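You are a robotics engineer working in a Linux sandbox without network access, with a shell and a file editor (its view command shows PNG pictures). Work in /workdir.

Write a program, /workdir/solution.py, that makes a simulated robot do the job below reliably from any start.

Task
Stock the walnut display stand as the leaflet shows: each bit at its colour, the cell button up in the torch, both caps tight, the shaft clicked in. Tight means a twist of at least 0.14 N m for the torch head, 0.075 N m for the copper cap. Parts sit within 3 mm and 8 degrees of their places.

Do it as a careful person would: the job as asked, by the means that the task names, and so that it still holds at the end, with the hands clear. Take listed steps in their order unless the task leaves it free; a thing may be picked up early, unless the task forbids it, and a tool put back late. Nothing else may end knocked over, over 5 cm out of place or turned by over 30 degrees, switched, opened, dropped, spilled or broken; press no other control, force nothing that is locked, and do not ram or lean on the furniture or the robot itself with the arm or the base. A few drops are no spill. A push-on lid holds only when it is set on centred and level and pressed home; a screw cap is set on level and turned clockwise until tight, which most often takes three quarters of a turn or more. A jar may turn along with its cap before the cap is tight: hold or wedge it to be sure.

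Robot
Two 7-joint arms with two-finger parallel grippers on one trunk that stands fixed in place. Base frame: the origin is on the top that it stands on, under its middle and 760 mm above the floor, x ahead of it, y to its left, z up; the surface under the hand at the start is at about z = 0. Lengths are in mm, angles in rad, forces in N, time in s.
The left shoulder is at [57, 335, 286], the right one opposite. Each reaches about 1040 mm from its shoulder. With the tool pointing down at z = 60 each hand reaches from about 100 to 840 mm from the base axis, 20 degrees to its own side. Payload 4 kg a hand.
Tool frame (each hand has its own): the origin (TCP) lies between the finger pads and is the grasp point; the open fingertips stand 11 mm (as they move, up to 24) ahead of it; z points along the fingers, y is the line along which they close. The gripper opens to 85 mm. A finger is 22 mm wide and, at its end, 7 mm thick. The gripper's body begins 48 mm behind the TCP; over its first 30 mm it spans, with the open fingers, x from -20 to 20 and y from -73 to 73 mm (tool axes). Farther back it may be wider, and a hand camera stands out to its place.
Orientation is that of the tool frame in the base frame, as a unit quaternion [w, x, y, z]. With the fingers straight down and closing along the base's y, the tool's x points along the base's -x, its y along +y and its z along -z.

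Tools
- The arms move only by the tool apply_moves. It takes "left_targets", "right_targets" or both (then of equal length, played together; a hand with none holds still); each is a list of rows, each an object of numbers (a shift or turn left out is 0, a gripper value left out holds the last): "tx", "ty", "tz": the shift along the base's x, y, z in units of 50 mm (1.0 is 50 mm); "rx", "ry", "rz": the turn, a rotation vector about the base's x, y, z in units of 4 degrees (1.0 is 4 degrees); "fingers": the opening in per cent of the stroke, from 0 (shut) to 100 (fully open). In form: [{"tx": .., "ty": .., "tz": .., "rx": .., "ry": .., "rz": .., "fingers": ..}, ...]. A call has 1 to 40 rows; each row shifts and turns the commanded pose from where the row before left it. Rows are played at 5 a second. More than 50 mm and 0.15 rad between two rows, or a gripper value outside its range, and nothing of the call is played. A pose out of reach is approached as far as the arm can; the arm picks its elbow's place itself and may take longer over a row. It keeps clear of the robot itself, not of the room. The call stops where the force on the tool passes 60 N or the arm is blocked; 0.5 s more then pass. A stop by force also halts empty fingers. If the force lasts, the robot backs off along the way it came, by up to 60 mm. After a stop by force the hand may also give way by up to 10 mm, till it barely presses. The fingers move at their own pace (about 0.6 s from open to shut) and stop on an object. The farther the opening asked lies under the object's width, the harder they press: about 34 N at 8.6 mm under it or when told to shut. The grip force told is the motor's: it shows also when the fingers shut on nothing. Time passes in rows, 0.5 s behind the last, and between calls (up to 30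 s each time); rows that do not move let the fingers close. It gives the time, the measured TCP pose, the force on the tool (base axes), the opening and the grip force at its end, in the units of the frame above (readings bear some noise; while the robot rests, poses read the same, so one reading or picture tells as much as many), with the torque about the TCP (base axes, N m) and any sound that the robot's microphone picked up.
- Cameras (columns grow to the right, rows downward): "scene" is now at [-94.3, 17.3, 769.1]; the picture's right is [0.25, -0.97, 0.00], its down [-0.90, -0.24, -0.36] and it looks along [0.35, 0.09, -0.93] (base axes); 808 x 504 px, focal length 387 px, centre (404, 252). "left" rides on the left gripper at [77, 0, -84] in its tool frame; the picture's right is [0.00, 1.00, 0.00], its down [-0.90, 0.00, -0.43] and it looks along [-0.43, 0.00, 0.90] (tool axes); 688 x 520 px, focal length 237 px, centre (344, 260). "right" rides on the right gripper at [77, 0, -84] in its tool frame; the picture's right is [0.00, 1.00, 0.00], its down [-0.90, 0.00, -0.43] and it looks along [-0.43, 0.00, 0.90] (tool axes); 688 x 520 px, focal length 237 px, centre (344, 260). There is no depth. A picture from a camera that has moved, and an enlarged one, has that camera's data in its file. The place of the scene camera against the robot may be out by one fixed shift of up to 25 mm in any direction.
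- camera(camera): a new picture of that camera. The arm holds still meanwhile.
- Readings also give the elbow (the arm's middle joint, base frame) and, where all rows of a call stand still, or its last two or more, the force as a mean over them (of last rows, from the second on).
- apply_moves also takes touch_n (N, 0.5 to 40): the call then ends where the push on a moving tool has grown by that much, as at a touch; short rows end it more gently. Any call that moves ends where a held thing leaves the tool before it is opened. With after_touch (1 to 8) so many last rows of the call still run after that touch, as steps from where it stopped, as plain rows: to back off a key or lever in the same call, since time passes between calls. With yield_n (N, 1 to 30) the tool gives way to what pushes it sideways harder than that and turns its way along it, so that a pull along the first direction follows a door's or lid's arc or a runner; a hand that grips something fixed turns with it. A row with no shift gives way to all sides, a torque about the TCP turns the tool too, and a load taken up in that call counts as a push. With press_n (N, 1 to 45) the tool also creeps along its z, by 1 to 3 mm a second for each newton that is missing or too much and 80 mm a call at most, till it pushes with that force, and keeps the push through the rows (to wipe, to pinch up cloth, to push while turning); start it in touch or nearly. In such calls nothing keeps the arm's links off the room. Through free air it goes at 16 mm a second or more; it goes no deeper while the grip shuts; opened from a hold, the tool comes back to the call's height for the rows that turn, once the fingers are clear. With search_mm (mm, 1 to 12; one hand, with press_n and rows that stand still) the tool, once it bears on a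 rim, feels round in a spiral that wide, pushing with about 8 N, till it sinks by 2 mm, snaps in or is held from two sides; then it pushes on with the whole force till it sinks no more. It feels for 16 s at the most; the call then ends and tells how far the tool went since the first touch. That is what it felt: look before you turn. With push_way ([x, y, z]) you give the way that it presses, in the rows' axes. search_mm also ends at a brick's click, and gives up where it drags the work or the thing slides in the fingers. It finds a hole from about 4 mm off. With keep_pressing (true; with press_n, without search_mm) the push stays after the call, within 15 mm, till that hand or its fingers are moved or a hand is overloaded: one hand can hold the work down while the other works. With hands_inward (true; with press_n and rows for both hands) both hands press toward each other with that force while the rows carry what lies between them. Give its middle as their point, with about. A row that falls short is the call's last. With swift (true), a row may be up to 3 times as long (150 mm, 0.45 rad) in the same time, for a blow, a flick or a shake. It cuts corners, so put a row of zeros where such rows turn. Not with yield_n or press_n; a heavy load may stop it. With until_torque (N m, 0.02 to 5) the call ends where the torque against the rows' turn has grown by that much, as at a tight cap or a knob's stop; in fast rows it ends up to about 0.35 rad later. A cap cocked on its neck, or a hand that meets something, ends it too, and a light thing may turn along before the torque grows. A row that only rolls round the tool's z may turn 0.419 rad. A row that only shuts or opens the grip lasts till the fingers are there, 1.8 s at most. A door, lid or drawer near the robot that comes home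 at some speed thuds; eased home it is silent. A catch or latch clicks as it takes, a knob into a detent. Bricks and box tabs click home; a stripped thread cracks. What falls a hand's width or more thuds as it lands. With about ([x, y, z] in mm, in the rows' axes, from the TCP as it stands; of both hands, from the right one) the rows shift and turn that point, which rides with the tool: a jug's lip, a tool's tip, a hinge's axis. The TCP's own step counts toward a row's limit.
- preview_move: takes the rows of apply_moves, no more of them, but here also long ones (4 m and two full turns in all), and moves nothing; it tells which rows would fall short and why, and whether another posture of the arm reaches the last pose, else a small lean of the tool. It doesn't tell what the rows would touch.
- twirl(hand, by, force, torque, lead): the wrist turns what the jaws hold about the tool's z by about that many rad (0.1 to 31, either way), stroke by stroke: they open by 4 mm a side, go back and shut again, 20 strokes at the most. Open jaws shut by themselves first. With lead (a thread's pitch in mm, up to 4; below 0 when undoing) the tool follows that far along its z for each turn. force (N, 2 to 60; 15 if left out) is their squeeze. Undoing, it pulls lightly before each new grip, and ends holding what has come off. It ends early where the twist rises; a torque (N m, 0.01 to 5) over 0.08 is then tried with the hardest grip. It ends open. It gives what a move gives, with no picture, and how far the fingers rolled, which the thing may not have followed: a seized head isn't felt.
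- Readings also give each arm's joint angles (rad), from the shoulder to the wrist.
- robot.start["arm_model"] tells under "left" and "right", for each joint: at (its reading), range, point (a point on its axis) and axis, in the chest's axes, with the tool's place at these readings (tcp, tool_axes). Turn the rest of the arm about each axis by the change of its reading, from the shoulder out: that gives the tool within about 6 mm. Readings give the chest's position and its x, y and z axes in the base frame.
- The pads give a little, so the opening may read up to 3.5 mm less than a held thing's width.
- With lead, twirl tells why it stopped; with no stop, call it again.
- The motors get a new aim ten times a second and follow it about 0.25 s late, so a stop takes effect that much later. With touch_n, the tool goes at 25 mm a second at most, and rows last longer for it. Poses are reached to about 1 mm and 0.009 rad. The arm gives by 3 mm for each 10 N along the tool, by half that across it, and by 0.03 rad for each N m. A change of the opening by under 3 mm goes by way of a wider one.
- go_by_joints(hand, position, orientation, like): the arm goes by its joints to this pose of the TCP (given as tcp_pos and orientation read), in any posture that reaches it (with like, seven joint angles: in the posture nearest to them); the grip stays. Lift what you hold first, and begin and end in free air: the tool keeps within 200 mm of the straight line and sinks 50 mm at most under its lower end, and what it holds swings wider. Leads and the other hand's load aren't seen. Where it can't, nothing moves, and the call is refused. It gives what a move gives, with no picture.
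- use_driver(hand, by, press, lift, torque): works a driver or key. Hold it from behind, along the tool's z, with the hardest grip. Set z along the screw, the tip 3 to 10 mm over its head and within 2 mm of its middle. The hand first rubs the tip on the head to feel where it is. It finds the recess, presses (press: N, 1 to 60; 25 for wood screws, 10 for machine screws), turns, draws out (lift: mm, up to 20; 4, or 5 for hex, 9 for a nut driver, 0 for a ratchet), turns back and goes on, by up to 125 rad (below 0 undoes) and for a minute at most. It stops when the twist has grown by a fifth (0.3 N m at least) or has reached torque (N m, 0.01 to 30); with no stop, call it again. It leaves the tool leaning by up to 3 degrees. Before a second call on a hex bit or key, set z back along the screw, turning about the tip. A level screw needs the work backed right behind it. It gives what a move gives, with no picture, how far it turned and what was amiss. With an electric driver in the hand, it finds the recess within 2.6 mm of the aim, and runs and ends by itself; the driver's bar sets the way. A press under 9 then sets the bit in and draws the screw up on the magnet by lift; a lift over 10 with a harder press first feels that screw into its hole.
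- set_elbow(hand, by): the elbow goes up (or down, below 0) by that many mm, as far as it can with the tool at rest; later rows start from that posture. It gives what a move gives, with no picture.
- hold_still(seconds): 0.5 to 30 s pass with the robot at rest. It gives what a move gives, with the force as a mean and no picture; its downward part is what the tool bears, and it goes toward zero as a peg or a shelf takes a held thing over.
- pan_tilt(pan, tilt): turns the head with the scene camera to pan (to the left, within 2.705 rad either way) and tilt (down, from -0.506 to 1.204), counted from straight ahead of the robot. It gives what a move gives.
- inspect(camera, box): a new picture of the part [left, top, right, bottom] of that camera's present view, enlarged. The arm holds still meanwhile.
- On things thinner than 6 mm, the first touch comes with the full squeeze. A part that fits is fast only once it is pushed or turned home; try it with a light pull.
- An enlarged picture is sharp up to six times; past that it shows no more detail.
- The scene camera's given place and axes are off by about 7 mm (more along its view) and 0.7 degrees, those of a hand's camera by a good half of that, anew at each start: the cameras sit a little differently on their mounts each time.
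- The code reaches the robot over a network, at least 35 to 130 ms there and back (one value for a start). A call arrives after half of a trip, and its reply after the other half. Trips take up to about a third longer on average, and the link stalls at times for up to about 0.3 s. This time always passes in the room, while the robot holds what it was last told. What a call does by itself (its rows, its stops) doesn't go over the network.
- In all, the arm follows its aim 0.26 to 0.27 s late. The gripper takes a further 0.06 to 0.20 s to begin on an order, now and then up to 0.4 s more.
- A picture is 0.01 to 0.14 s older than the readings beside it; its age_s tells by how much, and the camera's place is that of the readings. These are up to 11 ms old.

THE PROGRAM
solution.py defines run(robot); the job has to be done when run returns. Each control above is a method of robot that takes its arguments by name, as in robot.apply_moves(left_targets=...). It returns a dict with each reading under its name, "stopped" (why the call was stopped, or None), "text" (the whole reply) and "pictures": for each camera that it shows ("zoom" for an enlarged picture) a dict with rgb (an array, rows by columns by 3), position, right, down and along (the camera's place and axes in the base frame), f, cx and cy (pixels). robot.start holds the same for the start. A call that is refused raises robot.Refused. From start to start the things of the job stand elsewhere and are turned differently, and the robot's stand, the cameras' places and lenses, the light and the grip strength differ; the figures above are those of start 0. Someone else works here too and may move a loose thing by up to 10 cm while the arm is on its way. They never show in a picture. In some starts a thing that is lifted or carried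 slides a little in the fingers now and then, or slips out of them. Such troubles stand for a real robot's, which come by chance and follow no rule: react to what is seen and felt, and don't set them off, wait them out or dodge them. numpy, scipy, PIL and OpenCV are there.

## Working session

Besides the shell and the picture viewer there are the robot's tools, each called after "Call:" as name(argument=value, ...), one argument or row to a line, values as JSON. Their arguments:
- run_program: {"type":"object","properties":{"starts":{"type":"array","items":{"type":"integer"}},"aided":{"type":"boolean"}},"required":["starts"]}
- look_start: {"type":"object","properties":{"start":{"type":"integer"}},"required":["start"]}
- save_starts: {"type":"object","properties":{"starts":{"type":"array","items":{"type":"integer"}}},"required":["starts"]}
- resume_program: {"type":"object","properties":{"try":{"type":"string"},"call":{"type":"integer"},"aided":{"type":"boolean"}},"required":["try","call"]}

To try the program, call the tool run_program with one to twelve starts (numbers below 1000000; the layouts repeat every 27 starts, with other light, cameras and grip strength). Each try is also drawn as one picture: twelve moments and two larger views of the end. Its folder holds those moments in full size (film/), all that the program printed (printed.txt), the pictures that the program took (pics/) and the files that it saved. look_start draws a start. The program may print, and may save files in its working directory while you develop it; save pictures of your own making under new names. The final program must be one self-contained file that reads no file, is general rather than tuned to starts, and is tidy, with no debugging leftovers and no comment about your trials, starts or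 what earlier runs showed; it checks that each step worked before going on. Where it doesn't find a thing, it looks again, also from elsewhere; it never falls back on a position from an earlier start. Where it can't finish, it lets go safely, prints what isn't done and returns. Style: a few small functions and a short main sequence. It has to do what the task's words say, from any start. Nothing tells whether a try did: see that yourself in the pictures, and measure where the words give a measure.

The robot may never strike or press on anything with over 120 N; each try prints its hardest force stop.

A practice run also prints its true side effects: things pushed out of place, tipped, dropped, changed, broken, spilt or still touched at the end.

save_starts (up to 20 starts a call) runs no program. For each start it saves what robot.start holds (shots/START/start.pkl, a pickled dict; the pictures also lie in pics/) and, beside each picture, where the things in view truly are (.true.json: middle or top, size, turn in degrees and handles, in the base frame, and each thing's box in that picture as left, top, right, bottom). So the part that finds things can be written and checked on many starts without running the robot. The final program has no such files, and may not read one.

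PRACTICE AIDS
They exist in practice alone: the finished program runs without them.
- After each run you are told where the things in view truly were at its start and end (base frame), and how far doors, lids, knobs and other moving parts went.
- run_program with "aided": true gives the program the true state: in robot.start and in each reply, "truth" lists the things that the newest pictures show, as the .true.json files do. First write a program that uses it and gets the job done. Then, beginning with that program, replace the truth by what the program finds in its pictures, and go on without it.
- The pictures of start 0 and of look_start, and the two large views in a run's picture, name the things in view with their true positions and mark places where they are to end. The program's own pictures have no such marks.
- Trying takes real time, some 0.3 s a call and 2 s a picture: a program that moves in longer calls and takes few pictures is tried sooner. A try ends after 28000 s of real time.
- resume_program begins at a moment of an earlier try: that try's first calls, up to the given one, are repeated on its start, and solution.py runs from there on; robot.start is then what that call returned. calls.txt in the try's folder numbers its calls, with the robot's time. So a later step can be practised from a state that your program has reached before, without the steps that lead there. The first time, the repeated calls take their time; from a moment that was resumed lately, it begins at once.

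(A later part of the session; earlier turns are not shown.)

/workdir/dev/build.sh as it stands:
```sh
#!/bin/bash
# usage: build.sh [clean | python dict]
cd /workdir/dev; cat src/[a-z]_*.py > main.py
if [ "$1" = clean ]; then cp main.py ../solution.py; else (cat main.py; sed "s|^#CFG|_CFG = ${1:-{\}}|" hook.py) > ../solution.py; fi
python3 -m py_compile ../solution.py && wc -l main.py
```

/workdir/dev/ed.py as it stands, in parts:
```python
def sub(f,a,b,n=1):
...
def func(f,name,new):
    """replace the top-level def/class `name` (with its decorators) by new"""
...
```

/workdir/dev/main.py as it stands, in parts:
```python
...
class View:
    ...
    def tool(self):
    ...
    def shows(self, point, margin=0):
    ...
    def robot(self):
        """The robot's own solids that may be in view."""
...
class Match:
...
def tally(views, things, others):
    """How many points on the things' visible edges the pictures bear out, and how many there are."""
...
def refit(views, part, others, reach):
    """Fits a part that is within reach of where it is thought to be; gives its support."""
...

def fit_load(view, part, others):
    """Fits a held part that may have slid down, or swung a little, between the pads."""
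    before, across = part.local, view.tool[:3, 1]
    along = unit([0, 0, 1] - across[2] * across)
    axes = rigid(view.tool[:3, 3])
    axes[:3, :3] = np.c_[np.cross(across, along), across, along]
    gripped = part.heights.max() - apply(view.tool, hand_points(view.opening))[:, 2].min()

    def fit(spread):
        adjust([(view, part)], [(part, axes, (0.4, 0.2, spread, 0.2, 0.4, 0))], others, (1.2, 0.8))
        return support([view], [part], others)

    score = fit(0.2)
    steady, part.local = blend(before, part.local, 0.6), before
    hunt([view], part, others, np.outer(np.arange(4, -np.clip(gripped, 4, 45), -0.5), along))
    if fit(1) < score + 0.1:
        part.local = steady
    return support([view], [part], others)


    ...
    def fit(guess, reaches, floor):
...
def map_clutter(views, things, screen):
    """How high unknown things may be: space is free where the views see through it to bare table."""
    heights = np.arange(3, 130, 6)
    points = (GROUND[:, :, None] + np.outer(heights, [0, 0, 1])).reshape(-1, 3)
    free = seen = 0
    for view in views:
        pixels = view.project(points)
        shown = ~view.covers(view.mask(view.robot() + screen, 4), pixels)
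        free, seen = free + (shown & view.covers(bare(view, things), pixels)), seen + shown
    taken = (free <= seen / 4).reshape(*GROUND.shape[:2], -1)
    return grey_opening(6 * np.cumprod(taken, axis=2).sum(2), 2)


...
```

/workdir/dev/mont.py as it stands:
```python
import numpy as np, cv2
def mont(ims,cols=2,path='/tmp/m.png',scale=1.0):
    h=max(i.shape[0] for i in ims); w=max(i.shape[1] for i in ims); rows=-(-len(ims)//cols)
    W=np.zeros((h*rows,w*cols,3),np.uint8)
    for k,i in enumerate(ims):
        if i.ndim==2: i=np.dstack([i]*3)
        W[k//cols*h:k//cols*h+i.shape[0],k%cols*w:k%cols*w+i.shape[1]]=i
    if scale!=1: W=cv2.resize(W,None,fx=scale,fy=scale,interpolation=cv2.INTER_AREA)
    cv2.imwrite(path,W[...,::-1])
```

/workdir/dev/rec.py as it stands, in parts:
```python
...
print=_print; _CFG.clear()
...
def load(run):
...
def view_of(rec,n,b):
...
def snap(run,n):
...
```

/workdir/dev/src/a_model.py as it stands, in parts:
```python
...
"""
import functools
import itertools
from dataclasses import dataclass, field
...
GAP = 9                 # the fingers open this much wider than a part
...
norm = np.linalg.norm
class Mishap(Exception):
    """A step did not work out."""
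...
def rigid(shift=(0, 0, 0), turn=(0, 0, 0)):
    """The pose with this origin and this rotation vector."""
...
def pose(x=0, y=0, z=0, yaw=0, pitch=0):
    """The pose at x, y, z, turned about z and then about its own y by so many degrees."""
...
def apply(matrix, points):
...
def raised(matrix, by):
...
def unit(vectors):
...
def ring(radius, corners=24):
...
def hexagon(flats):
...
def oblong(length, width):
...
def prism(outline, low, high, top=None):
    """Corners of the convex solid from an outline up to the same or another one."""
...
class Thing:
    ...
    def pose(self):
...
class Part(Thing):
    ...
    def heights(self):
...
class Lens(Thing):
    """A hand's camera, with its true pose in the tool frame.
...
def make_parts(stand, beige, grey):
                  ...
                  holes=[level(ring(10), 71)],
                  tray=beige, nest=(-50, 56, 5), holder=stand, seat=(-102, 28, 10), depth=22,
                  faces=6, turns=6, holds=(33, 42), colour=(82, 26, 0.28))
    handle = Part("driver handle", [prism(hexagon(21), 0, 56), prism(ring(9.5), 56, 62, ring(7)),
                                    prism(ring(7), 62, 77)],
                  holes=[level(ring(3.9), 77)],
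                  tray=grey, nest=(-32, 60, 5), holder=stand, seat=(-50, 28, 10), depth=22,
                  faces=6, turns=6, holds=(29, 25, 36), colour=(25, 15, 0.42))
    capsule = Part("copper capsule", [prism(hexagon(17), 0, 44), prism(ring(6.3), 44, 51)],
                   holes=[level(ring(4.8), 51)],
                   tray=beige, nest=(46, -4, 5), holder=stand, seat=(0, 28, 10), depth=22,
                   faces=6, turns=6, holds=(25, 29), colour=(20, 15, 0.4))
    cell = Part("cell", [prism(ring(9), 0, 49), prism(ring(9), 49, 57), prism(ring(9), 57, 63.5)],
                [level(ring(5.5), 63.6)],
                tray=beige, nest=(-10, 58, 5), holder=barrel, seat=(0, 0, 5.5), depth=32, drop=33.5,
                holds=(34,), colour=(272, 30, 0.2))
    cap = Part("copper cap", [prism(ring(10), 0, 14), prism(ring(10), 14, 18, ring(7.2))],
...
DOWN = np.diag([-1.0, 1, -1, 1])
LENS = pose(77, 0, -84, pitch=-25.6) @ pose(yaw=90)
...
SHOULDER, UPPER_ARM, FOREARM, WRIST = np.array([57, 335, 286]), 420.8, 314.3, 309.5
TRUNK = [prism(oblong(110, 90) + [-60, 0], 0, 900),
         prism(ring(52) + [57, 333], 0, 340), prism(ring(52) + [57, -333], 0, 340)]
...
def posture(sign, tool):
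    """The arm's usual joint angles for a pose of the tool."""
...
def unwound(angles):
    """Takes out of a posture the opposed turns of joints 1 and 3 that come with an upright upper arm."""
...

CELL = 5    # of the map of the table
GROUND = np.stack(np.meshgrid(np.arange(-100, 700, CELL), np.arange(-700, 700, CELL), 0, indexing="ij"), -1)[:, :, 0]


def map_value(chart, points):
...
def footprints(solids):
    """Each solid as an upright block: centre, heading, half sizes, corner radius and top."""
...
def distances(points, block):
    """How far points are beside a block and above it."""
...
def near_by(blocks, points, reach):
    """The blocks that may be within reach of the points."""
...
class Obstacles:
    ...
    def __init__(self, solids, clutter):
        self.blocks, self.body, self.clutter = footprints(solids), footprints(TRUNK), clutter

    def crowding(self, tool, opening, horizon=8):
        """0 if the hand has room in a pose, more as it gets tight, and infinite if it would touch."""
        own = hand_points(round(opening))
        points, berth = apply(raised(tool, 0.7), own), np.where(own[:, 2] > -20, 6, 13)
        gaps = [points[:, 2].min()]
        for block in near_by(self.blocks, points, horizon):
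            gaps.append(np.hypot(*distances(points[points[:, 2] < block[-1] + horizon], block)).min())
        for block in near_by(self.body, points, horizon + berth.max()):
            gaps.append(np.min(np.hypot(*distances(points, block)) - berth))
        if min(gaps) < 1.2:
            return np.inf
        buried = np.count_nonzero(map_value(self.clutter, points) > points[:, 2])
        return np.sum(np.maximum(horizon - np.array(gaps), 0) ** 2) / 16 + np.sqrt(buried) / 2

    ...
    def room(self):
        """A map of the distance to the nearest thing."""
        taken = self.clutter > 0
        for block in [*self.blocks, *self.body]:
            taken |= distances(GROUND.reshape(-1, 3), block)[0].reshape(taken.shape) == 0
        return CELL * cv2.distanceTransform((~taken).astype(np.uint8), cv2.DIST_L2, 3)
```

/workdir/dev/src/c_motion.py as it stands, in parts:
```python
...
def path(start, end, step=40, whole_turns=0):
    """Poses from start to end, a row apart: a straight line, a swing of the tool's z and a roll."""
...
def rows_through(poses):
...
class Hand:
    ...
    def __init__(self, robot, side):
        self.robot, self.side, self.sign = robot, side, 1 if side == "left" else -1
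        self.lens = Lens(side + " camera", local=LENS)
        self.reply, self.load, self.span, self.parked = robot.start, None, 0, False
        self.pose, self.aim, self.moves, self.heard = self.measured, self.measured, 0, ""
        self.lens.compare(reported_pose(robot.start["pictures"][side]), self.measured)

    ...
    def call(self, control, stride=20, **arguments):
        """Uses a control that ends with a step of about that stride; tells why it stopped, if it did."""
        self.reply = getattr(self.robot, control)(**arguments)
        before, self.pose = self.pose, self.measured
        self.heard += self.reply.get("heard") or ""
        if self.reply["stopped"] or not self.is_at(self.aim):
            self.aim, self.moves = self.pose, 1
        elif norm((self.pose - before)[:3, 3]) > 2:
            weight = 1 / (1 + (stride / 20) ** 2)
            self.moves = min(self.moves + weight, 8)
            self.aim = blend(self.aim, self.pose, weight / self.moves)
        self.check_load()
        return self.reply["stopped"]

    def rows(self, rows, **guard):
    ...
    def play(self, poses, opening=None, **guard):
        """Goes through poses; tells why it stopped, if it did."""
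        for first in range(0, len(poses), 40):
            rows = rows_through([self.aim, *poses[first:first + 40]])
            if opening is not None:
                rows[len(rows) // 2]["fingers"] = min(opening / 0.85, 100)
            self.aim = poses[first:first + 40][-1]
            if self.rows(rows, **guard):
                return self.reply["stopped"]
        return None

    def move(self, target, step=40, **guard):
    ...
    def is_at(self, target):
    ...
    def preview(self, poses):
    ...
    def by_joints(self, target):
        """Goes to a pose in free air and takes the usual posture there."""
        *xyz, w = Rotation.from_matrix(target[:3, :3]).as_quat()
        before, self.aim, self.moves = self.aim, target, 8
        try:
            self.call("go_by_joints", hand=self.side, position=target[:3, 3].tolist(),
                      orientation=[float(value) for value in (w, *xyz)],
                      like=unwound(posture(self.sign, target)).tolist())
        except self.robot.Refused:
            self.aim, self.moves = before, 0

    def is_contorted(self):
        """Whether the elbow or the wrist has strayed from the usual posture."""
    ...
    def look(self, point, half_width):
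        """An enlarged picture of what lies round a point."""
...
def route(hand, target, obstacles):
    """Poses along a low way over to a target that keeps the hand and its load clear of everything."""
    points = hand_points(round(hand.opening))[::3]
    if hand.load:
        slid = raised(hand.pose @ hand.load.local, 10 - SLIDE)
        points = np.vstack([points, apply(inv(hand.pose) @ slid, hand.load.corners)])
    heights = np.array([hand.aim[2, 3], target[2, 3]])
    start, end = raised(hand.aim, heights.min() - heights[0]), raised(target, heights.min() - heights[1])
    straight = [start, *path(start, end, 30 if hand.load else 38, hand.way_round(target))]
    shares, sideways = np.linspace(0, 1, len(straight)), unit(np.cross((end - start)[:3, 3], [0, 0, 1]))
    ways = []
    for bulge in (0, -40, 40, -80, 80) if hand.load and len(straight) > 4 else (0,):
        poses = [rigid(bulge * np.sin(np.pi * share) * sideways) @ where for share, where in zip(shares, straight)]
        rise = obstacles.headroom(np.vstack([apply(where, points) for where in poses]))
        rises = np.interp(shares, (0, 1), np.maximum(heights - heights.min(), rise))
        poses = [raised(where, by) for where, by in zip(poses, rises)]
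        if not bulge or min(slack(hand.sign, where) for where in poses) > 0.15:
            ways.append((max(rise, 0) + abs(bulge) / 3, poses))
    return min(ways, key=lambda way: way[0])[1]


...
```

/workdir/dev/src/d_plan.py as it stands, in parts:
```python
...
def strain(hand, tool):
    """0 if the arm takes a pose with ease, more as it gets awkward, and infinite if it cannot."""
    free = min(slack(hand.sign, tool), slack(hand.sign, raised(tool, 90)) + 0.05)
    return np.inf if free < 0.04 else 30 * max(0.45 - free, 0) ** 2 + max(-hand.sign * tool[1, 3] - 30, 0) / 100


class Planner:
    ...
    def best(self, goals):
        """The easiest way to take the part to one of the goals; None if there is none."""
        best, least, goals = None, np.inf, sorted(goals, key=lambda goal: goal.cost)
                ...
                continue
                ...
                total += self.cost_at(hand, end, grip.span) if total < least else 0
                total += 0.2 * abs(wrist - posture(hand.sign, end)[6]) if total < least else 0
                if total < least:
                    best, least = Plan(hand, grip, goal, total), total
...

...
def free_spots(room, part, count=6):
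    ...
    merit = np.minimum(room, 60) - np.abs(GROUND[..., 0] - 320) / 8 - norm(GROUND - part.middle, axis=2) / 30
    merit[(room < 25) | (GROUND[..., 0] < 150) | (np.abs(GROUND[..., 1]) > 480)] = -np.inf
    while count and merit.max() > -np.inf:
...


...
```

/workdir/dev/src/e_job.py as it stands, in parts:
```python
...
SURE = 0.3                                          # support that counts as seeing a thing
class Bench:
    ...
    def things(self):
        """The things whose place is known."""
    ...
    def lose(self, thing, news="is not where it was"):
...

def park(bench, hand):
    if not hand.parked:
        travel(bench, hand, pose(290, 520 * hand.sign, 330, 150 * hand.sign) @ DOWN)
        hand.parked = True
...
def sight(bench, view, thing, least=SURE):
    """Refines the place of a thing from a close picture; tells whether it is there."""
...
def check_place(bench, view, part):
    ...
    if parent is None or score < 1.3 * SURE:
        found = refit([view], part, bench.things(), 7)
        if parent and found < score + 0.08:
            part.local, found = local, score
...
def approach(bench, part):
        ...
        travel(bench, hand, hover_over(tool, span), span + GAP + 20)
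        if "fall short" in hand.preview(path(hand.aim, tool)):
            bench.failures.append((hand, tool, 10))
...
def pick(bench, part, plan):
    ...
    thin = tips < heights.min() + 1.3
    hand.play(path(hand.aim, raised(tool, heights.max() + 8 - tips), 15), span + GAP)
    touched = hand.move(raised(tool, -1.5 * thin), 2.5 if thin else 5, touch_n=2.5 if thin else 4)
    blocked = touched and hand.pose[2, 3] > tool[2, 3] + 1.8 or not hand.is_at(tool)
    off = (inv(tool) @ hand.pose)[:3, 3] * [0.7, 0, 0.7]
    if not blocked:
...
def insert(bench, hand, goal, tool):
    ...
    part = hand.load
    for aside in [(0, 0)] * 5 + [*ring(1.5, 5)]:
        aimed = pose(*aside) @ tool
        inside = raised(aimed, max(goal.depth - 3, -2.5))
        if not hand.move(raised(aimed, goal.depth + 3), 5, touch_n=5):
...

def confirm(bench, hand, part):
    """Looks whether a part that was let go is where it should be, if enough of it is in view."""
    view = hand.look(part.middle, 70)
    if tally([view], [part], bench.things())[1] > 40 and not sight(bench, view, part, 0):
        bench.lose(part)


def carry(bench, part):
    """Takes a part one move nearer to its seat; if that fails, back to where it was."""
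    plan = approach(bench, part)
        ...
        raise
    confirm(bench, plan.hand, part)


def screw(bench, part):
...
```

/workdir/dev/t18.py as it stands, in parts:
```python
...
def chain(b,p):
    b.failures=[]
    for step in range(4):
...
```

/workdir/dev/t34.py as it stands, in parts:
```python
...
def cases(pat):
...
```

```bash
cd /workdir/dev; cat > t36.py <<'E'
exec(open('t34.py').read().split("if __name__")[0])
C=[c for c in cases('023*') if c[3].name=='copper capsule']
H=hexagon(17); N=prism(ring(6.3),44,51)
for name,sol in dict(old=[prism(H,0,44),N],g32=[prism(H,3.2,43.2),prism(H,0,3.2),N],g26=[prism(H,2.6,43.2),prism(H,0,2.6),N],c=[prism(H,3,43),prism(hexagon(16),0,3,H),prism(H,43,44,hexagon(15)),N],d=[prism(H,3,43),prism(hexagon(16),0,3,H),prism(ring(6.3),43,51)]).items():
  o=''
  for run,n,b,p,v in C:
    P=p.pose; s=[]; p.solids=sol
    for flip in (0,180):
        best=[]
        for roll in (0,30) if p.faces==6 and abs(P[2,2])<.5 else (0,):
            p.local=P@rigid(p.centre)@pose(pitch=flip)@pose(yaw=roll)@rigid(-p.centre)
            p.local=raised(p.local,apply(P,p.corners)[:,2].min()-p.heights.min())
            r=refit([v],p,b.things(),7); t,c=tally([v],[p],b.things()); best.append((t-.15*c,r))
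        s.append(max(best))
    p.local=P; o+=f" {n}={s[1][0]/s[0][0]:.2f}({max(s)[1]*100:.0f})"
  print(name,o)
E
timeout 570 python3 t36.py 2>&1 | head -40
```

```text
old  115=0.83(58) 100=1.25(50) 118=1.01(69) 125=1.05(67) 130=1.22(68) 166=0.98(53) 196=0.95(67) 212=0.81(53) 114=0.69(55) 137=1.03(72) 162=0.92(60) 183=0.85(62) 199=0.92(59) 233=0.81(61) 107=0.78(55) 144=0.88(74) 179=0.87(72) 262=0.86(73)
g32  115=0.91(56) 100=1.52(55) 118=1.10(64) 125=1.14(63) 130=1.22(67) 166=0.83(48) 196=0.93(63) 212=0.98(54) 114=0.80(54) 137=0.87(70) 162=0.82(55) 183=0.80(56) 199=0.87(56) 233=0.65(63) 107=0.75(59) 144=0.92(68) 179=0.94(62) 262=0.92(64)
g26  115=0.83(57) 100=1.39(54) 118=1.03(61) 125=1.04(63) 130=1.36(65) 166=0.86(53) 196=1.01(58) 212=0.92(56) 114=0.74(56) 137=0.87(64) 162=0.85(56) 183=0.84(55) 199=0.95(57) 233=0.96(54) 107=0.72(57) 144=0.96(58) 179=0.93(61) 262=0.87(64)
c  115=0.96(55) 100=1.18(50) 118=1.21(63) 125=1.29(63) 130=1.27(63) 166=0.84(53) 196=0.96(62) 212=1.02(67) 114=0.74(56) 137=0.92(69) 162=0.93(56) 183=0.70(55) 199=0.77(57) 233=0.97(50) 107=0.75(58) 144=1.06(61) 179=0.88(61) 262=1.01(61)
d  115=1.04(64) 100=1.07(54) 118=0.99(57) 125=1.10(64) 130=1.18(68) 166=0.86(52) 196=1.03(61) 212=1.08(67) 114=0.74(59) 137=0.93(69) 162=0.91(55) 183=0.85(53) 199=0.84(58) 233=0.87(52) 107=0.76(60) 144=1.06(64) 179=0.90(65) 262=0.92(64)
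```

```bash
cd /workdir/dev; cat > t37.py <<'E'
# support of seated parts in the confirm pictures: present vs absent
exec(open('rec.py').read())
import re,glob,collections
yes=collections.defaultdict(list); no=collections.defaultdict(list)
for d in sorted(glob.glob('/workdir/runs/023*')):
    run=d.split('/')[-1]; L=open(d+'/log.txt').read().split('\n'); rec=load(run)
    for a,l in zip(L,L[1:]):
        m=re.match(r'\[ *(\d+) .*===== ',l); k=re.match(r'\[ *(\d+) .*refit ([a-z ]+) (\d\.\d+)',a)
        if m and k and rec[int(m[1])][0]=='inspect':
            n=int(m[1]); b=snap(run,n); v=view_of(rec,n,b); yes[k[2].split()[-1]].append(float(k[3]))
            for p in b.parts:
                if p not in b.done and (p.holder is b.stand or p.holder in b.done):
                    was=p.parent,p.local; p.parent,p.local=p.holder,pose(*p.seat)
                    if v.shows(p.middle,15) and tally([v],[p],b.things())[1]>40: no[p.name.split()[-1]].append(refit([v],p,b.things(),2))
                    p.parent,p.local=was
for k in yes: print(k,'yes',np.sort(yes[k])[:4],'no',len(no[k]),np.sort(no[k])[::-1][:6],np.median(no[k]).round(2) if no[k] else '')
E
timeout 570 python3 t37.py 2>&1 | head -40
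```

```text
barrel yes [0.49 0.51 0.57 0.57] no 0 [] 
handle yes [0.52 0.55 0.55 0.58] no 6 [0.19 0.16 0.14 0.12 0.11 0.09] 0.13
capsule yes [0.43 0.46 0.48 0.48] no 5 [0.21 0.17 0.17 0.12 0.12] 0.17
cap yes [0.55 0.55 0.57 0.59] no 7 [0.21 0.2  0.2  0.19 0.19 0.19] 0.19
head yes [0.47 0.49 0.55 0.56] no 13 [0.22 0.21 0.21 0.2  0.2  0.19] 0.19
shaft yes [0.34 0.38 0.39 0.45] no 22 [0.3  0.29 0.29 0.25 0.24 0.24] 0.22
pen yes [0.31 0.65 0.65 0.65] no 10 [0.28 0.28 0.24 0.23 0.22 0.22] 0.22
bar yes [0.23 0.55 0.57 0.6 ] no 7 [0.14 0.14 0.13 0.12 0.11 0.1 ] 0.12
bit yes [0.54 0.55 0.55 0.55] no 72 [0.37 0.3  0.28 0.28 0.28 0.27] 0.17
compass yes [0.48 0.55 0.56 0.56] no 25 [0.24 0.22 0.18 0.18 0.18 0.17] 0.15
```

```bash
cd /workdir/dev; cp -r src bak/src023; cat ed.py; cat > /tmp/p.py <<'E'
exec(open('/workdir/dev/ed.py').read())
# --- model
sub('a','''[prism(hexagon(17), 0, 44), prism(ring(6.3), 44, 51)],''','''[prism(hexagon(17), 3.2, 43.2), prism(hexagon(17), 0, 3.2),
                                      prism(ring(6.3), 44, 51)],''')
sub('a','''CELL = 5    # of the map of the table
''','''CELL = 5    # of the map of the table
FAR_OFF = [prism(oblong(200, 2000) + [790, 0], 0, 1200),    # the wall, and the corners that are hard to see into
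           *(prism(oblong(400, 400) + [600, y], 0, 280) for y in (-790, 790))]
''')
sub('a','''        self.blocks, self.body, self.clutter = footprints(solids), footprints(TRUNK), clutter
''','''        self.blocks, self.fixed, self.clutter = footprints(solids), footprints(TRUNK + FAR_OFF), clutter

    def clearance(self, points, berth=13):
        """How much more than a berth the points keep from the robot's body and the room, up to 10 mm."""
        return min([10, *(np.min(np.hypot(*distances(points, block)) - berth)
                          for block in near_by(self.fixed, points, 10 + np.max(berth)))])
''')
sub('a','''        points, berth = apply(raised(tool, 0.7), own), np.where(own[:, 2] > -20, 6, 13)
        gaps = [points[:, 2].min()]
''','''        points = apply(raised(tool, 0.7), own)
        gaps = [points[:, 2].min(), self.clearance(points, np.where(own[:, 2] > -20, 6, 13))]
''')
sub('a','''        for block in near_by(self.body, points, horizon + berth.max()):
            gaps.append(np.min(np.hypot(*distances(points, block)) - berth))
''','')
sub('a','[*self.blocks, *self.body]','[*self.blocks, *self.fixed]')
# --- vision
sub('b','''    return grey_opening(6 * np.cumprod(taken, axis=2).sum(2), 2)
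''','''    taken[(GROUND[..., 0] > 570) | (np.abs(GROUND[..., 1]) > 560)] = True   # too far off to tell glass from air
    return grey_opening(6 * np.cumprod(taken, axis=2).sum(2), 2)
''')
sub('b','''def fit_load(view''','''def refit_loose(view, part, others):
    """The same for a loose part, which is also tried end for end and, if it lies, rolled a little."""
    start, lowest, fits = part.pose @ rigid(part.centre), part.heights.min(), []
    for flip, roll in itertools.product((0, 180), (0, 30) if part.faces == 6 and abs(start[2, 2]) < 0.5 else (0,)):
        part.local = start @ pose(pitch=flip) @ pose(yaw=roll) @ rigid(-part.centre)
        part.local = raised(part.local, lowest - part.heights.min())
        score = refit([view], part, others, 7)
        total, count = tally([view], [part], others)
        doubt = 1.07 if flip else 1
        if not fits or score > 0.45:
            fits.append(((total - 0.15 * count) / doubt, score, part.local))
    _, score, part.local = max(fits, key=lambda fit: fit[0])
    return score


def fit_load(view''')
# --- motion
sub('c','''        self.reply = getattr(self.robot, control)(**arguments)
        before,''','''        try:
            self.reply = getattr(self.robot, control)(**arguments)
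        except self.robot.Refused as refusal:
            self.aim, self.moves = self.pose, 1
            return str(refusal)
        before,''')
sub('c','''            rows = rows_through([self.aim, *poses[first:first + 40]])
            if opening is not None:
                rows[len(rows) // 2]["fingers"] = min(opening / 0.85, 100)
            self.aim = poses[first:first + 40][-1]
            if self.rows(rows, **guard):
                return self.reply["stopped"]
        return None
''','''            stretch = poses[first:first + 40]
            rows, self.aim = rows_through([self.aim, *stretch]), stretch[-1]
            if opening is not None:
                rows[len(rows) // 2]["fingers"] = min(opening / 0.85, 100)
            reason = self.rows(rows, **guard)
            if reason or not self.is_at(stretch[-1]):
                return reason
        return None
''')
sub('c','''        before, self.aim, self.moves = self.aim, target, 8
        try:
            self.call("go_by_joints", hand=self.side, position=target[:3, 3].tolist(),
                      orientation=[float(value) for value in (w, *xyz)],
                      like=unwound(posture(self.sign, target)).tolist())
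        except self.robot.Refused:
            self.aim, self.moves = before, 0
''','''        self.aim, self.moves = target, 8
        self.call("go_by_joints", hand=self.side, position=target[:3, 3].tolist(),
                  orientation=[float(value) for value in (w, *xyz)],
                  like=unwound(posture(self.sign, target)).tolist())
''')
sub('c','''        self.lens = Lens(side + " camera", local=LENS)
''','''        self.lens = Lens(side + " camera", local=LENS)
        self.parking = pose(290, 520 * self.sign, 330, 150 * self.sign) @ DOWN
''')
sub('c','''    for bulge in (0, -40, 40, -80, 80) if hand.load and len(straight) > 4 else (0,):''','''    for bulge in (0, -40, 40, -80, 80) if len(straight) > 4 else (0,):''')
sub('c','''            ways.append((max(rise, 0) + abs(bulge) / 3, poses))
''','''            gap = obstacles.clearance(np.vstack([apply(where, points) for where in poses]))
            ways.append((max(rise, 0) * bool(hand.load) + abs(bulge) / 3 - 10 * gap, poses))
''')
func('c','travel','''def glide(hand, target, obstacles, opening=None):
    """Takes a hand up, over and down to a pose by rows; tells whether it got there."""
    corners = [hand.aim, *route(hand, target, obstacles), target]
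    hand.play([where for start, end in zip(corners, corners[1:]) for where in path(start, end, 45)], opening)
    return hand.is_at(target)


def travel(bench, hand, target, opening=None):
    """Takes a hand to a pose in free air, changing the arm's posture where it is in the way."""
    if hand.parked:
        hand.parked, hand.moves = False, 0.2
    obstacles = bench.obstacles()
    if hand.is_contorted():
        hand.move(raised(route(hand, target, obstacles)[0], 70))
        hand.by_joints(hand.aim)
    if glide(hand, target, obstacles, opening):
        return
    way = route(hand, target, obstacles)
    up, over = (raised(end, max(way[0][2, 3], way[-1][2, 3]) + 90 - end[2, 3]) for end in (hand.aim, target))
    hand.move(up)
    hand.by_joints(over)
    if not hand.is_at(over):
        glide(hand, raised(hand.parking, 70), obstacles)
        hand.by_joints(hand.aim)
    if not glide(hand, target, obstacles, opening):
        bench.failures.append((hand, target, 10))
        raise Mishap(f"the {hand.side} hand cannot get there")
''')
# --- planner
sub('d','''    return np.inf if free < 0.04 else 30 * max(0.45 - free, 0) ** 2 + max(-hand.sign * tool[1, 3] - 30, 0) / 100
''','''    wrist = apply(tool, [0, 0, -WRIST])
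    if free < 0.04 or norm((wrist - SHOULDER * [1, -hand.sign, 1])[:2]) < 150:
        return np.inf
    return 30 * max(0.45 - free, 0) ** 2 + max(-hand.sign * tool[1, 3] - 30, 0) / 60


def blindness(tool, goal):
    """0 if the hand's camera looks well down on a goal, more as its view gets grazing."""
    return 20 * max(0.5 - unit((tool @ LENS - goal.pose)[:3, 3] - [0, 0, goal.depth - goal.drop])[2], 0)
''')
sub('d','''                total += 0.2 * abs(wrist - posture(hand.sign, end)[6]) if total < least else 0
''','''                total += 0.2 * abs(wrist - posture(hand.sign, end)[6]) + blindness(end, goal) if total < least else 0
''')
sub('d','''(GROUND[..., 0] < 150) | (np.abs(GROUND[..., 1]) > 480)]''','''(np.abs(GROUND[..., 0] - 330) > 180) | (np.abs(GROUND[..., 1]) > 470)]''')
# --- job
sub('e','''pose(290, 520 * hand.sign, 330, 150 * hand.sign) @ DOWN)''','''hand.parking)''')
sub('e','''        found = refit([view], part, bench.things(), 7)
''','''        found = refit([view], part, bench.things(), 7) if parent else refit_loose(view, part, bench.things())
''')
sub('e','''hand.preview(path(hand.aim, tool)):''','''hand.preview(path(hand.aim, raised(tool, -6))):''')
sub('e','''    hand.play(path(hand.aim, raised(tool, heights.max() + 8 - tips), 15), span + GAP)
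    touched = hand.move(raised(tool, -1.5 * thin), 2.5 if thin else 5, touch_n=2.5 if thin else 4)
    blocked = touched and hand.pose[2, 3] > tool[2, 3] + 1.8 or not hand.is_at(tool)
''','''    touched = (hand.play(path(hand.aim, raised(tool, heights.max() + 8 - tips), 5), span + GAP, touch_n=6)
               or hand.move(raised(tool, -1.5 * thin), 2.5 if thin else 5, touch_n=2.5 if thin else 4))
    blocked = hand.pose[2, 3] - tool[2, 3] > (1.8 if touched else 2.6) or not hand.is_at(tool)
''')
sub('e','''    for aside in [(0, 0)] * 5 + [*ring(1.5, 5)]:
        aimed = pose(*aside) @ tool
''','''    for aside in 0, 0, 0, 0, 1.3, -1.3, 1.2j, -1.2j, 2.6, -2.6, 3.9, -3.9:  # mostly along the camera's view
        aside *= complex(*unit(((tool @ LENS)[:3, 3] - part.middle)[:2]))
        aimed = pose(aside.real, aside.imag) @ tool
''')
func('e','confirm','''def confirm(bench, hand, part):
    """Looks, if need be from two heights, whether a part that was let go is where it should be."""
    for least in 1.1 * SURE, 0.9 * SURE:
        view = hand.look(part.middle, 70)
        if tally([view], [part], bench.things())[1] < 40 or sight(bench, view, part, least):
            return
        hand.move(raised(hand.aim, 50))
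    bench.lose(part)
''')
sub('e','''        raise
    confirm(bench, plan.hand, part)
''','''        raise
    if part.parent:
        confirm(bench, plan.hand, part)
''')
sub('e','''        park(bench, hand)
    undone''','''        with contextlib.suppress(Mishap):
            park(bench, hand)
    undone''')
sub('a','import functools\n','import contextlib\nimport functools\n')
E
python3 /tmp/p.py && ./build.sh "{'maxbad':8}"; sed -n '/^def blindness/,+3p' src/d_plan.py
```

```text
def sub(f,a,b,n=1):
    p='/workdir/dev/src/'+next(x for x in __import__('os').listdir('/workdir/dev/src') if x.startswith(f)); s=open(p).read()
    assert s.count(a)>=1,(f,a); assert n==0 or s.count(a)==n,(f,a,s.count(a)); open(p,'w').write(s.replace(a,b))
def func(f,name,new):
    """replace the top-level def/class `name` (with its decorators) by new"""
    import re
    p='/workdir/dev/src/'+next(x for x in __import__('os').listdir('/workdir/dev/src') if x.startswith(f)); s=open(p).read()
    m=re.search(r'^(@.*\n)*(def|class) '+name+r'\b',s,re.M); assert m,name
    e=re.search(r'\n\n\n(?=\S)',s[m.end():]); end=m.end()+e.end() if e else len(s)
    new=new.strip('\n'); open(p,'w').write(s[:m.start()]+(new+('\n\n\n' if e else '\n') if new else '')+s[end:])
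2035 main.py
def blindness(tool, goal):
    """0 if the hand's camera looks well down on a goal, more as its view gets grazing."""
    return 20 * max(0.5 - unit((tool @ LENS - goal.pose)[:3, 3] - [0, 0, goal.depth - goal.drop])[2], 0)
```

```bash
cd /workdir/dev; sed -i 's/\[0, 0, goal.depth - goal.drop\]/[0, 0, goal.depth]/' src/d_plan.py; ./build.sh "{'maxbad':8}"; (timeout 560 python3 t4.py 0 1 2 3 4 5 6 7 8 9 10 11 12 13 > /tmp/a.txt 2>&1 & timeout 560 python3 t4.py 14 15 16 17 18 19 20 21 22 23 24 25 26 > /tmp/b.txt 2>&1; wait); cat /tmp/a.txt /tmp/b.txt | cut -c1-250 | head -40
```

```text
2035 main.py
0 r0 l15 r28 r0 r15 r15 l15 r15 r15 r0 l28 l28 l28 l28 l15 l15 l0 l0 20
1 r15 l15 r28 r15 r28 r15 l15 r15 r15 r0 l28 l28 l28 l28 l15 l15 l0 l0 19
2 r0 l15 r0 r28 r15 r15 l15 r15 r15 r0 l28 l28 l28 l28 l15 l15 l0 l0 19
3 r0 r25/65[20] r28 r0 r28 r15 l0 r15 r15 r0 r0 l28 l28 l15 l15 l15 l0 l15 18
4 r0 l28 r15 r15 r28 r15 l0 r15 r15 r0 r0 l28 l28 l28 l15 l15 l0 l15 19
5 l0 l0 r0 r15 r28 r15 l15 r15 r0 r0 r0 r28 r0 r15 r0 r0 l0 l15 22
6 r0 l28 r35/55[24]>[ 320 -470]u0>r15 l15 l0 l15 l15 r0 r15 r0 l15 l28 l28 l28 l28 l15 l0 l0 84
7 r0 l0 r28 r15 r28 r15 l15 r15 r15 r0 l28 l28 l28 l28 l15 l15 l0 l0 18
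8 r0 l0 l0 r0 r15 r15 l15 r15 r15 r0 l28 l28 l28 l28 l15 l15 l0 l0 21
9 r0 l0 l0 r0 r28 r15 l15 r15 r0 r0 l28 l28 l28 l28 l15 l15 l0 l0 18
10 r0 l15 r15 r15 r15 r15 l15 r15 r15 r0 l28 l28 l28 l28 l15 l15 l0 l0 19
11 r0 l15 l0 r15 l0 l0 l15 r15 r15 r0 r15 l28 l28 l28 l28 l15 l0 r42/27[25] 20
12 r15 l15 r15 r15 r28 r15 l15 l0 l0 r15[12] r15 l42[12] l28 l28 l28 l15 l0 l15 21
13 r0 l15 r0 r15 r28 r15 l15 r15 r15 r0 r0 l28 l28 l28 l15 l15 l0 l0 18
14 r0 l0 r28 r15 r28 r15 l15 r15 r15 r0 l28 l28 l28 l28 l15 l15 l0 l0 18
15 r15 l15 l15 r15 r28 r15 l15 r15 r15 r0 l28 l28 l28 l28 l15 l15 l0 l0 20
16 r15 l28 r42[18] r15 r28 r15 l15 l0 r15 r0 l28 l28 l28 l28 l15 l15 l0 l15 21
17 l15 l28 r0 r15 r15 r15 l15 l0 r15 l42[22]>[320 460]u0>l15 l28 l28 l28 l28 l28 l15 l0 l0 29
18 r0 l15 r15 r15 r28 r15 l15 r15 r15 r0 l28 l28 l28 l28 l15 l15 l0 l0 19
19 l0 l15 r0 r15 l0 l0 l15 r28 l15 l15 l28 l28 l28 l28 l15 l0 l15 r56/4[34] 21
20 r0 l28 l15 l15 l15 l28 l28 l15 l0 l42[25]>[ 320 -235]u0>r0 l56[13] l42[13] l28 l28 l28 l28 r15 r15 33
21 r15 l15 r42[38]>[ 240 -470]u1>r55/35[16] r28 r28 r15 l15 l0 l0 r15[14] l28 l28 l28 l28 l28 l15 l0 l15 72
22 r15 r28 r28 r15 r28 r28 r15 r28 l28[15] l15 l15 r28 r28 l15 l0 l0 l0 l15 26
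23 r15 l15 r15 r15 r28 r15 l15 r15 r0 r0 l28 l28 l15 l15 l15 l15 l0 l0 21
24 l0 l15 l15 r0 r15 r15 l15 l15 r15 l42[25]>[320 455]u0>l0 l28 l42 r0 l28 r0 r0 l15 r15 28
25 r0 l15 l15 l15 l15 l15 l15 l0 r0 r15[12] l15 l42 l28 l28 l28 l15 r15 r15 20
26 r0 l15 r15 r15 r15 r15 l15 r15 r15 r0 l28 l28 l28 l28 l28 l15 l0 l0 18
```

```bash
cd /workdir/dev; sed -i 's/^    b.failures=\[\]$/    b.failures=[]; b.clutter=np.maximum(b.clutter,132*((GROUND[...,0]>570)|(abs(GROUND[...,1])>560)))/' t18.py; timeout 550 python3 t18.py 023s75:124:2 > /tmp/a.txt 2>&1 & cd /workdir/dev; timeout 550 python3 t18.py 023s70:92:2 2>&1 | head; wait; head /tmp/a.txt
```

```text
copper capsule right cost 57.6 pick(140.9,-376.8,34.9 z>125 t135.0 r-0) put(346.9,-469.7,26.8 z>30 t135.0 r180) span 17.0 to None 31s
copper capsule right cost 23.7 pick(375.6,-453.1,28.5 z>-150 t155.0 r0) put(242.4,32.2,59.2 z>-32 t115.0 r180) span 17.0 to stand 60s
copper capsule right cost 52.9 pick(124.7,-266.9,27.0 z>-170 t138.0 r-180) put(339.5,-488.2,27.0 z>60 t138.0 r180) span 19.6 to None 55s
copper capsule right cost 22.5 pick(364.2,-445.4,26.6 z>-120 t135.0 r0) put(223.9,33.0,63.9 z>141 t135.0 r180) span 19.6 to stand 60s
```

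```bash
cd /workdir/dev; cp -r src bak/src024; ./build.sh "{'maxbad':10}"
```

```text
2035 main.py
```

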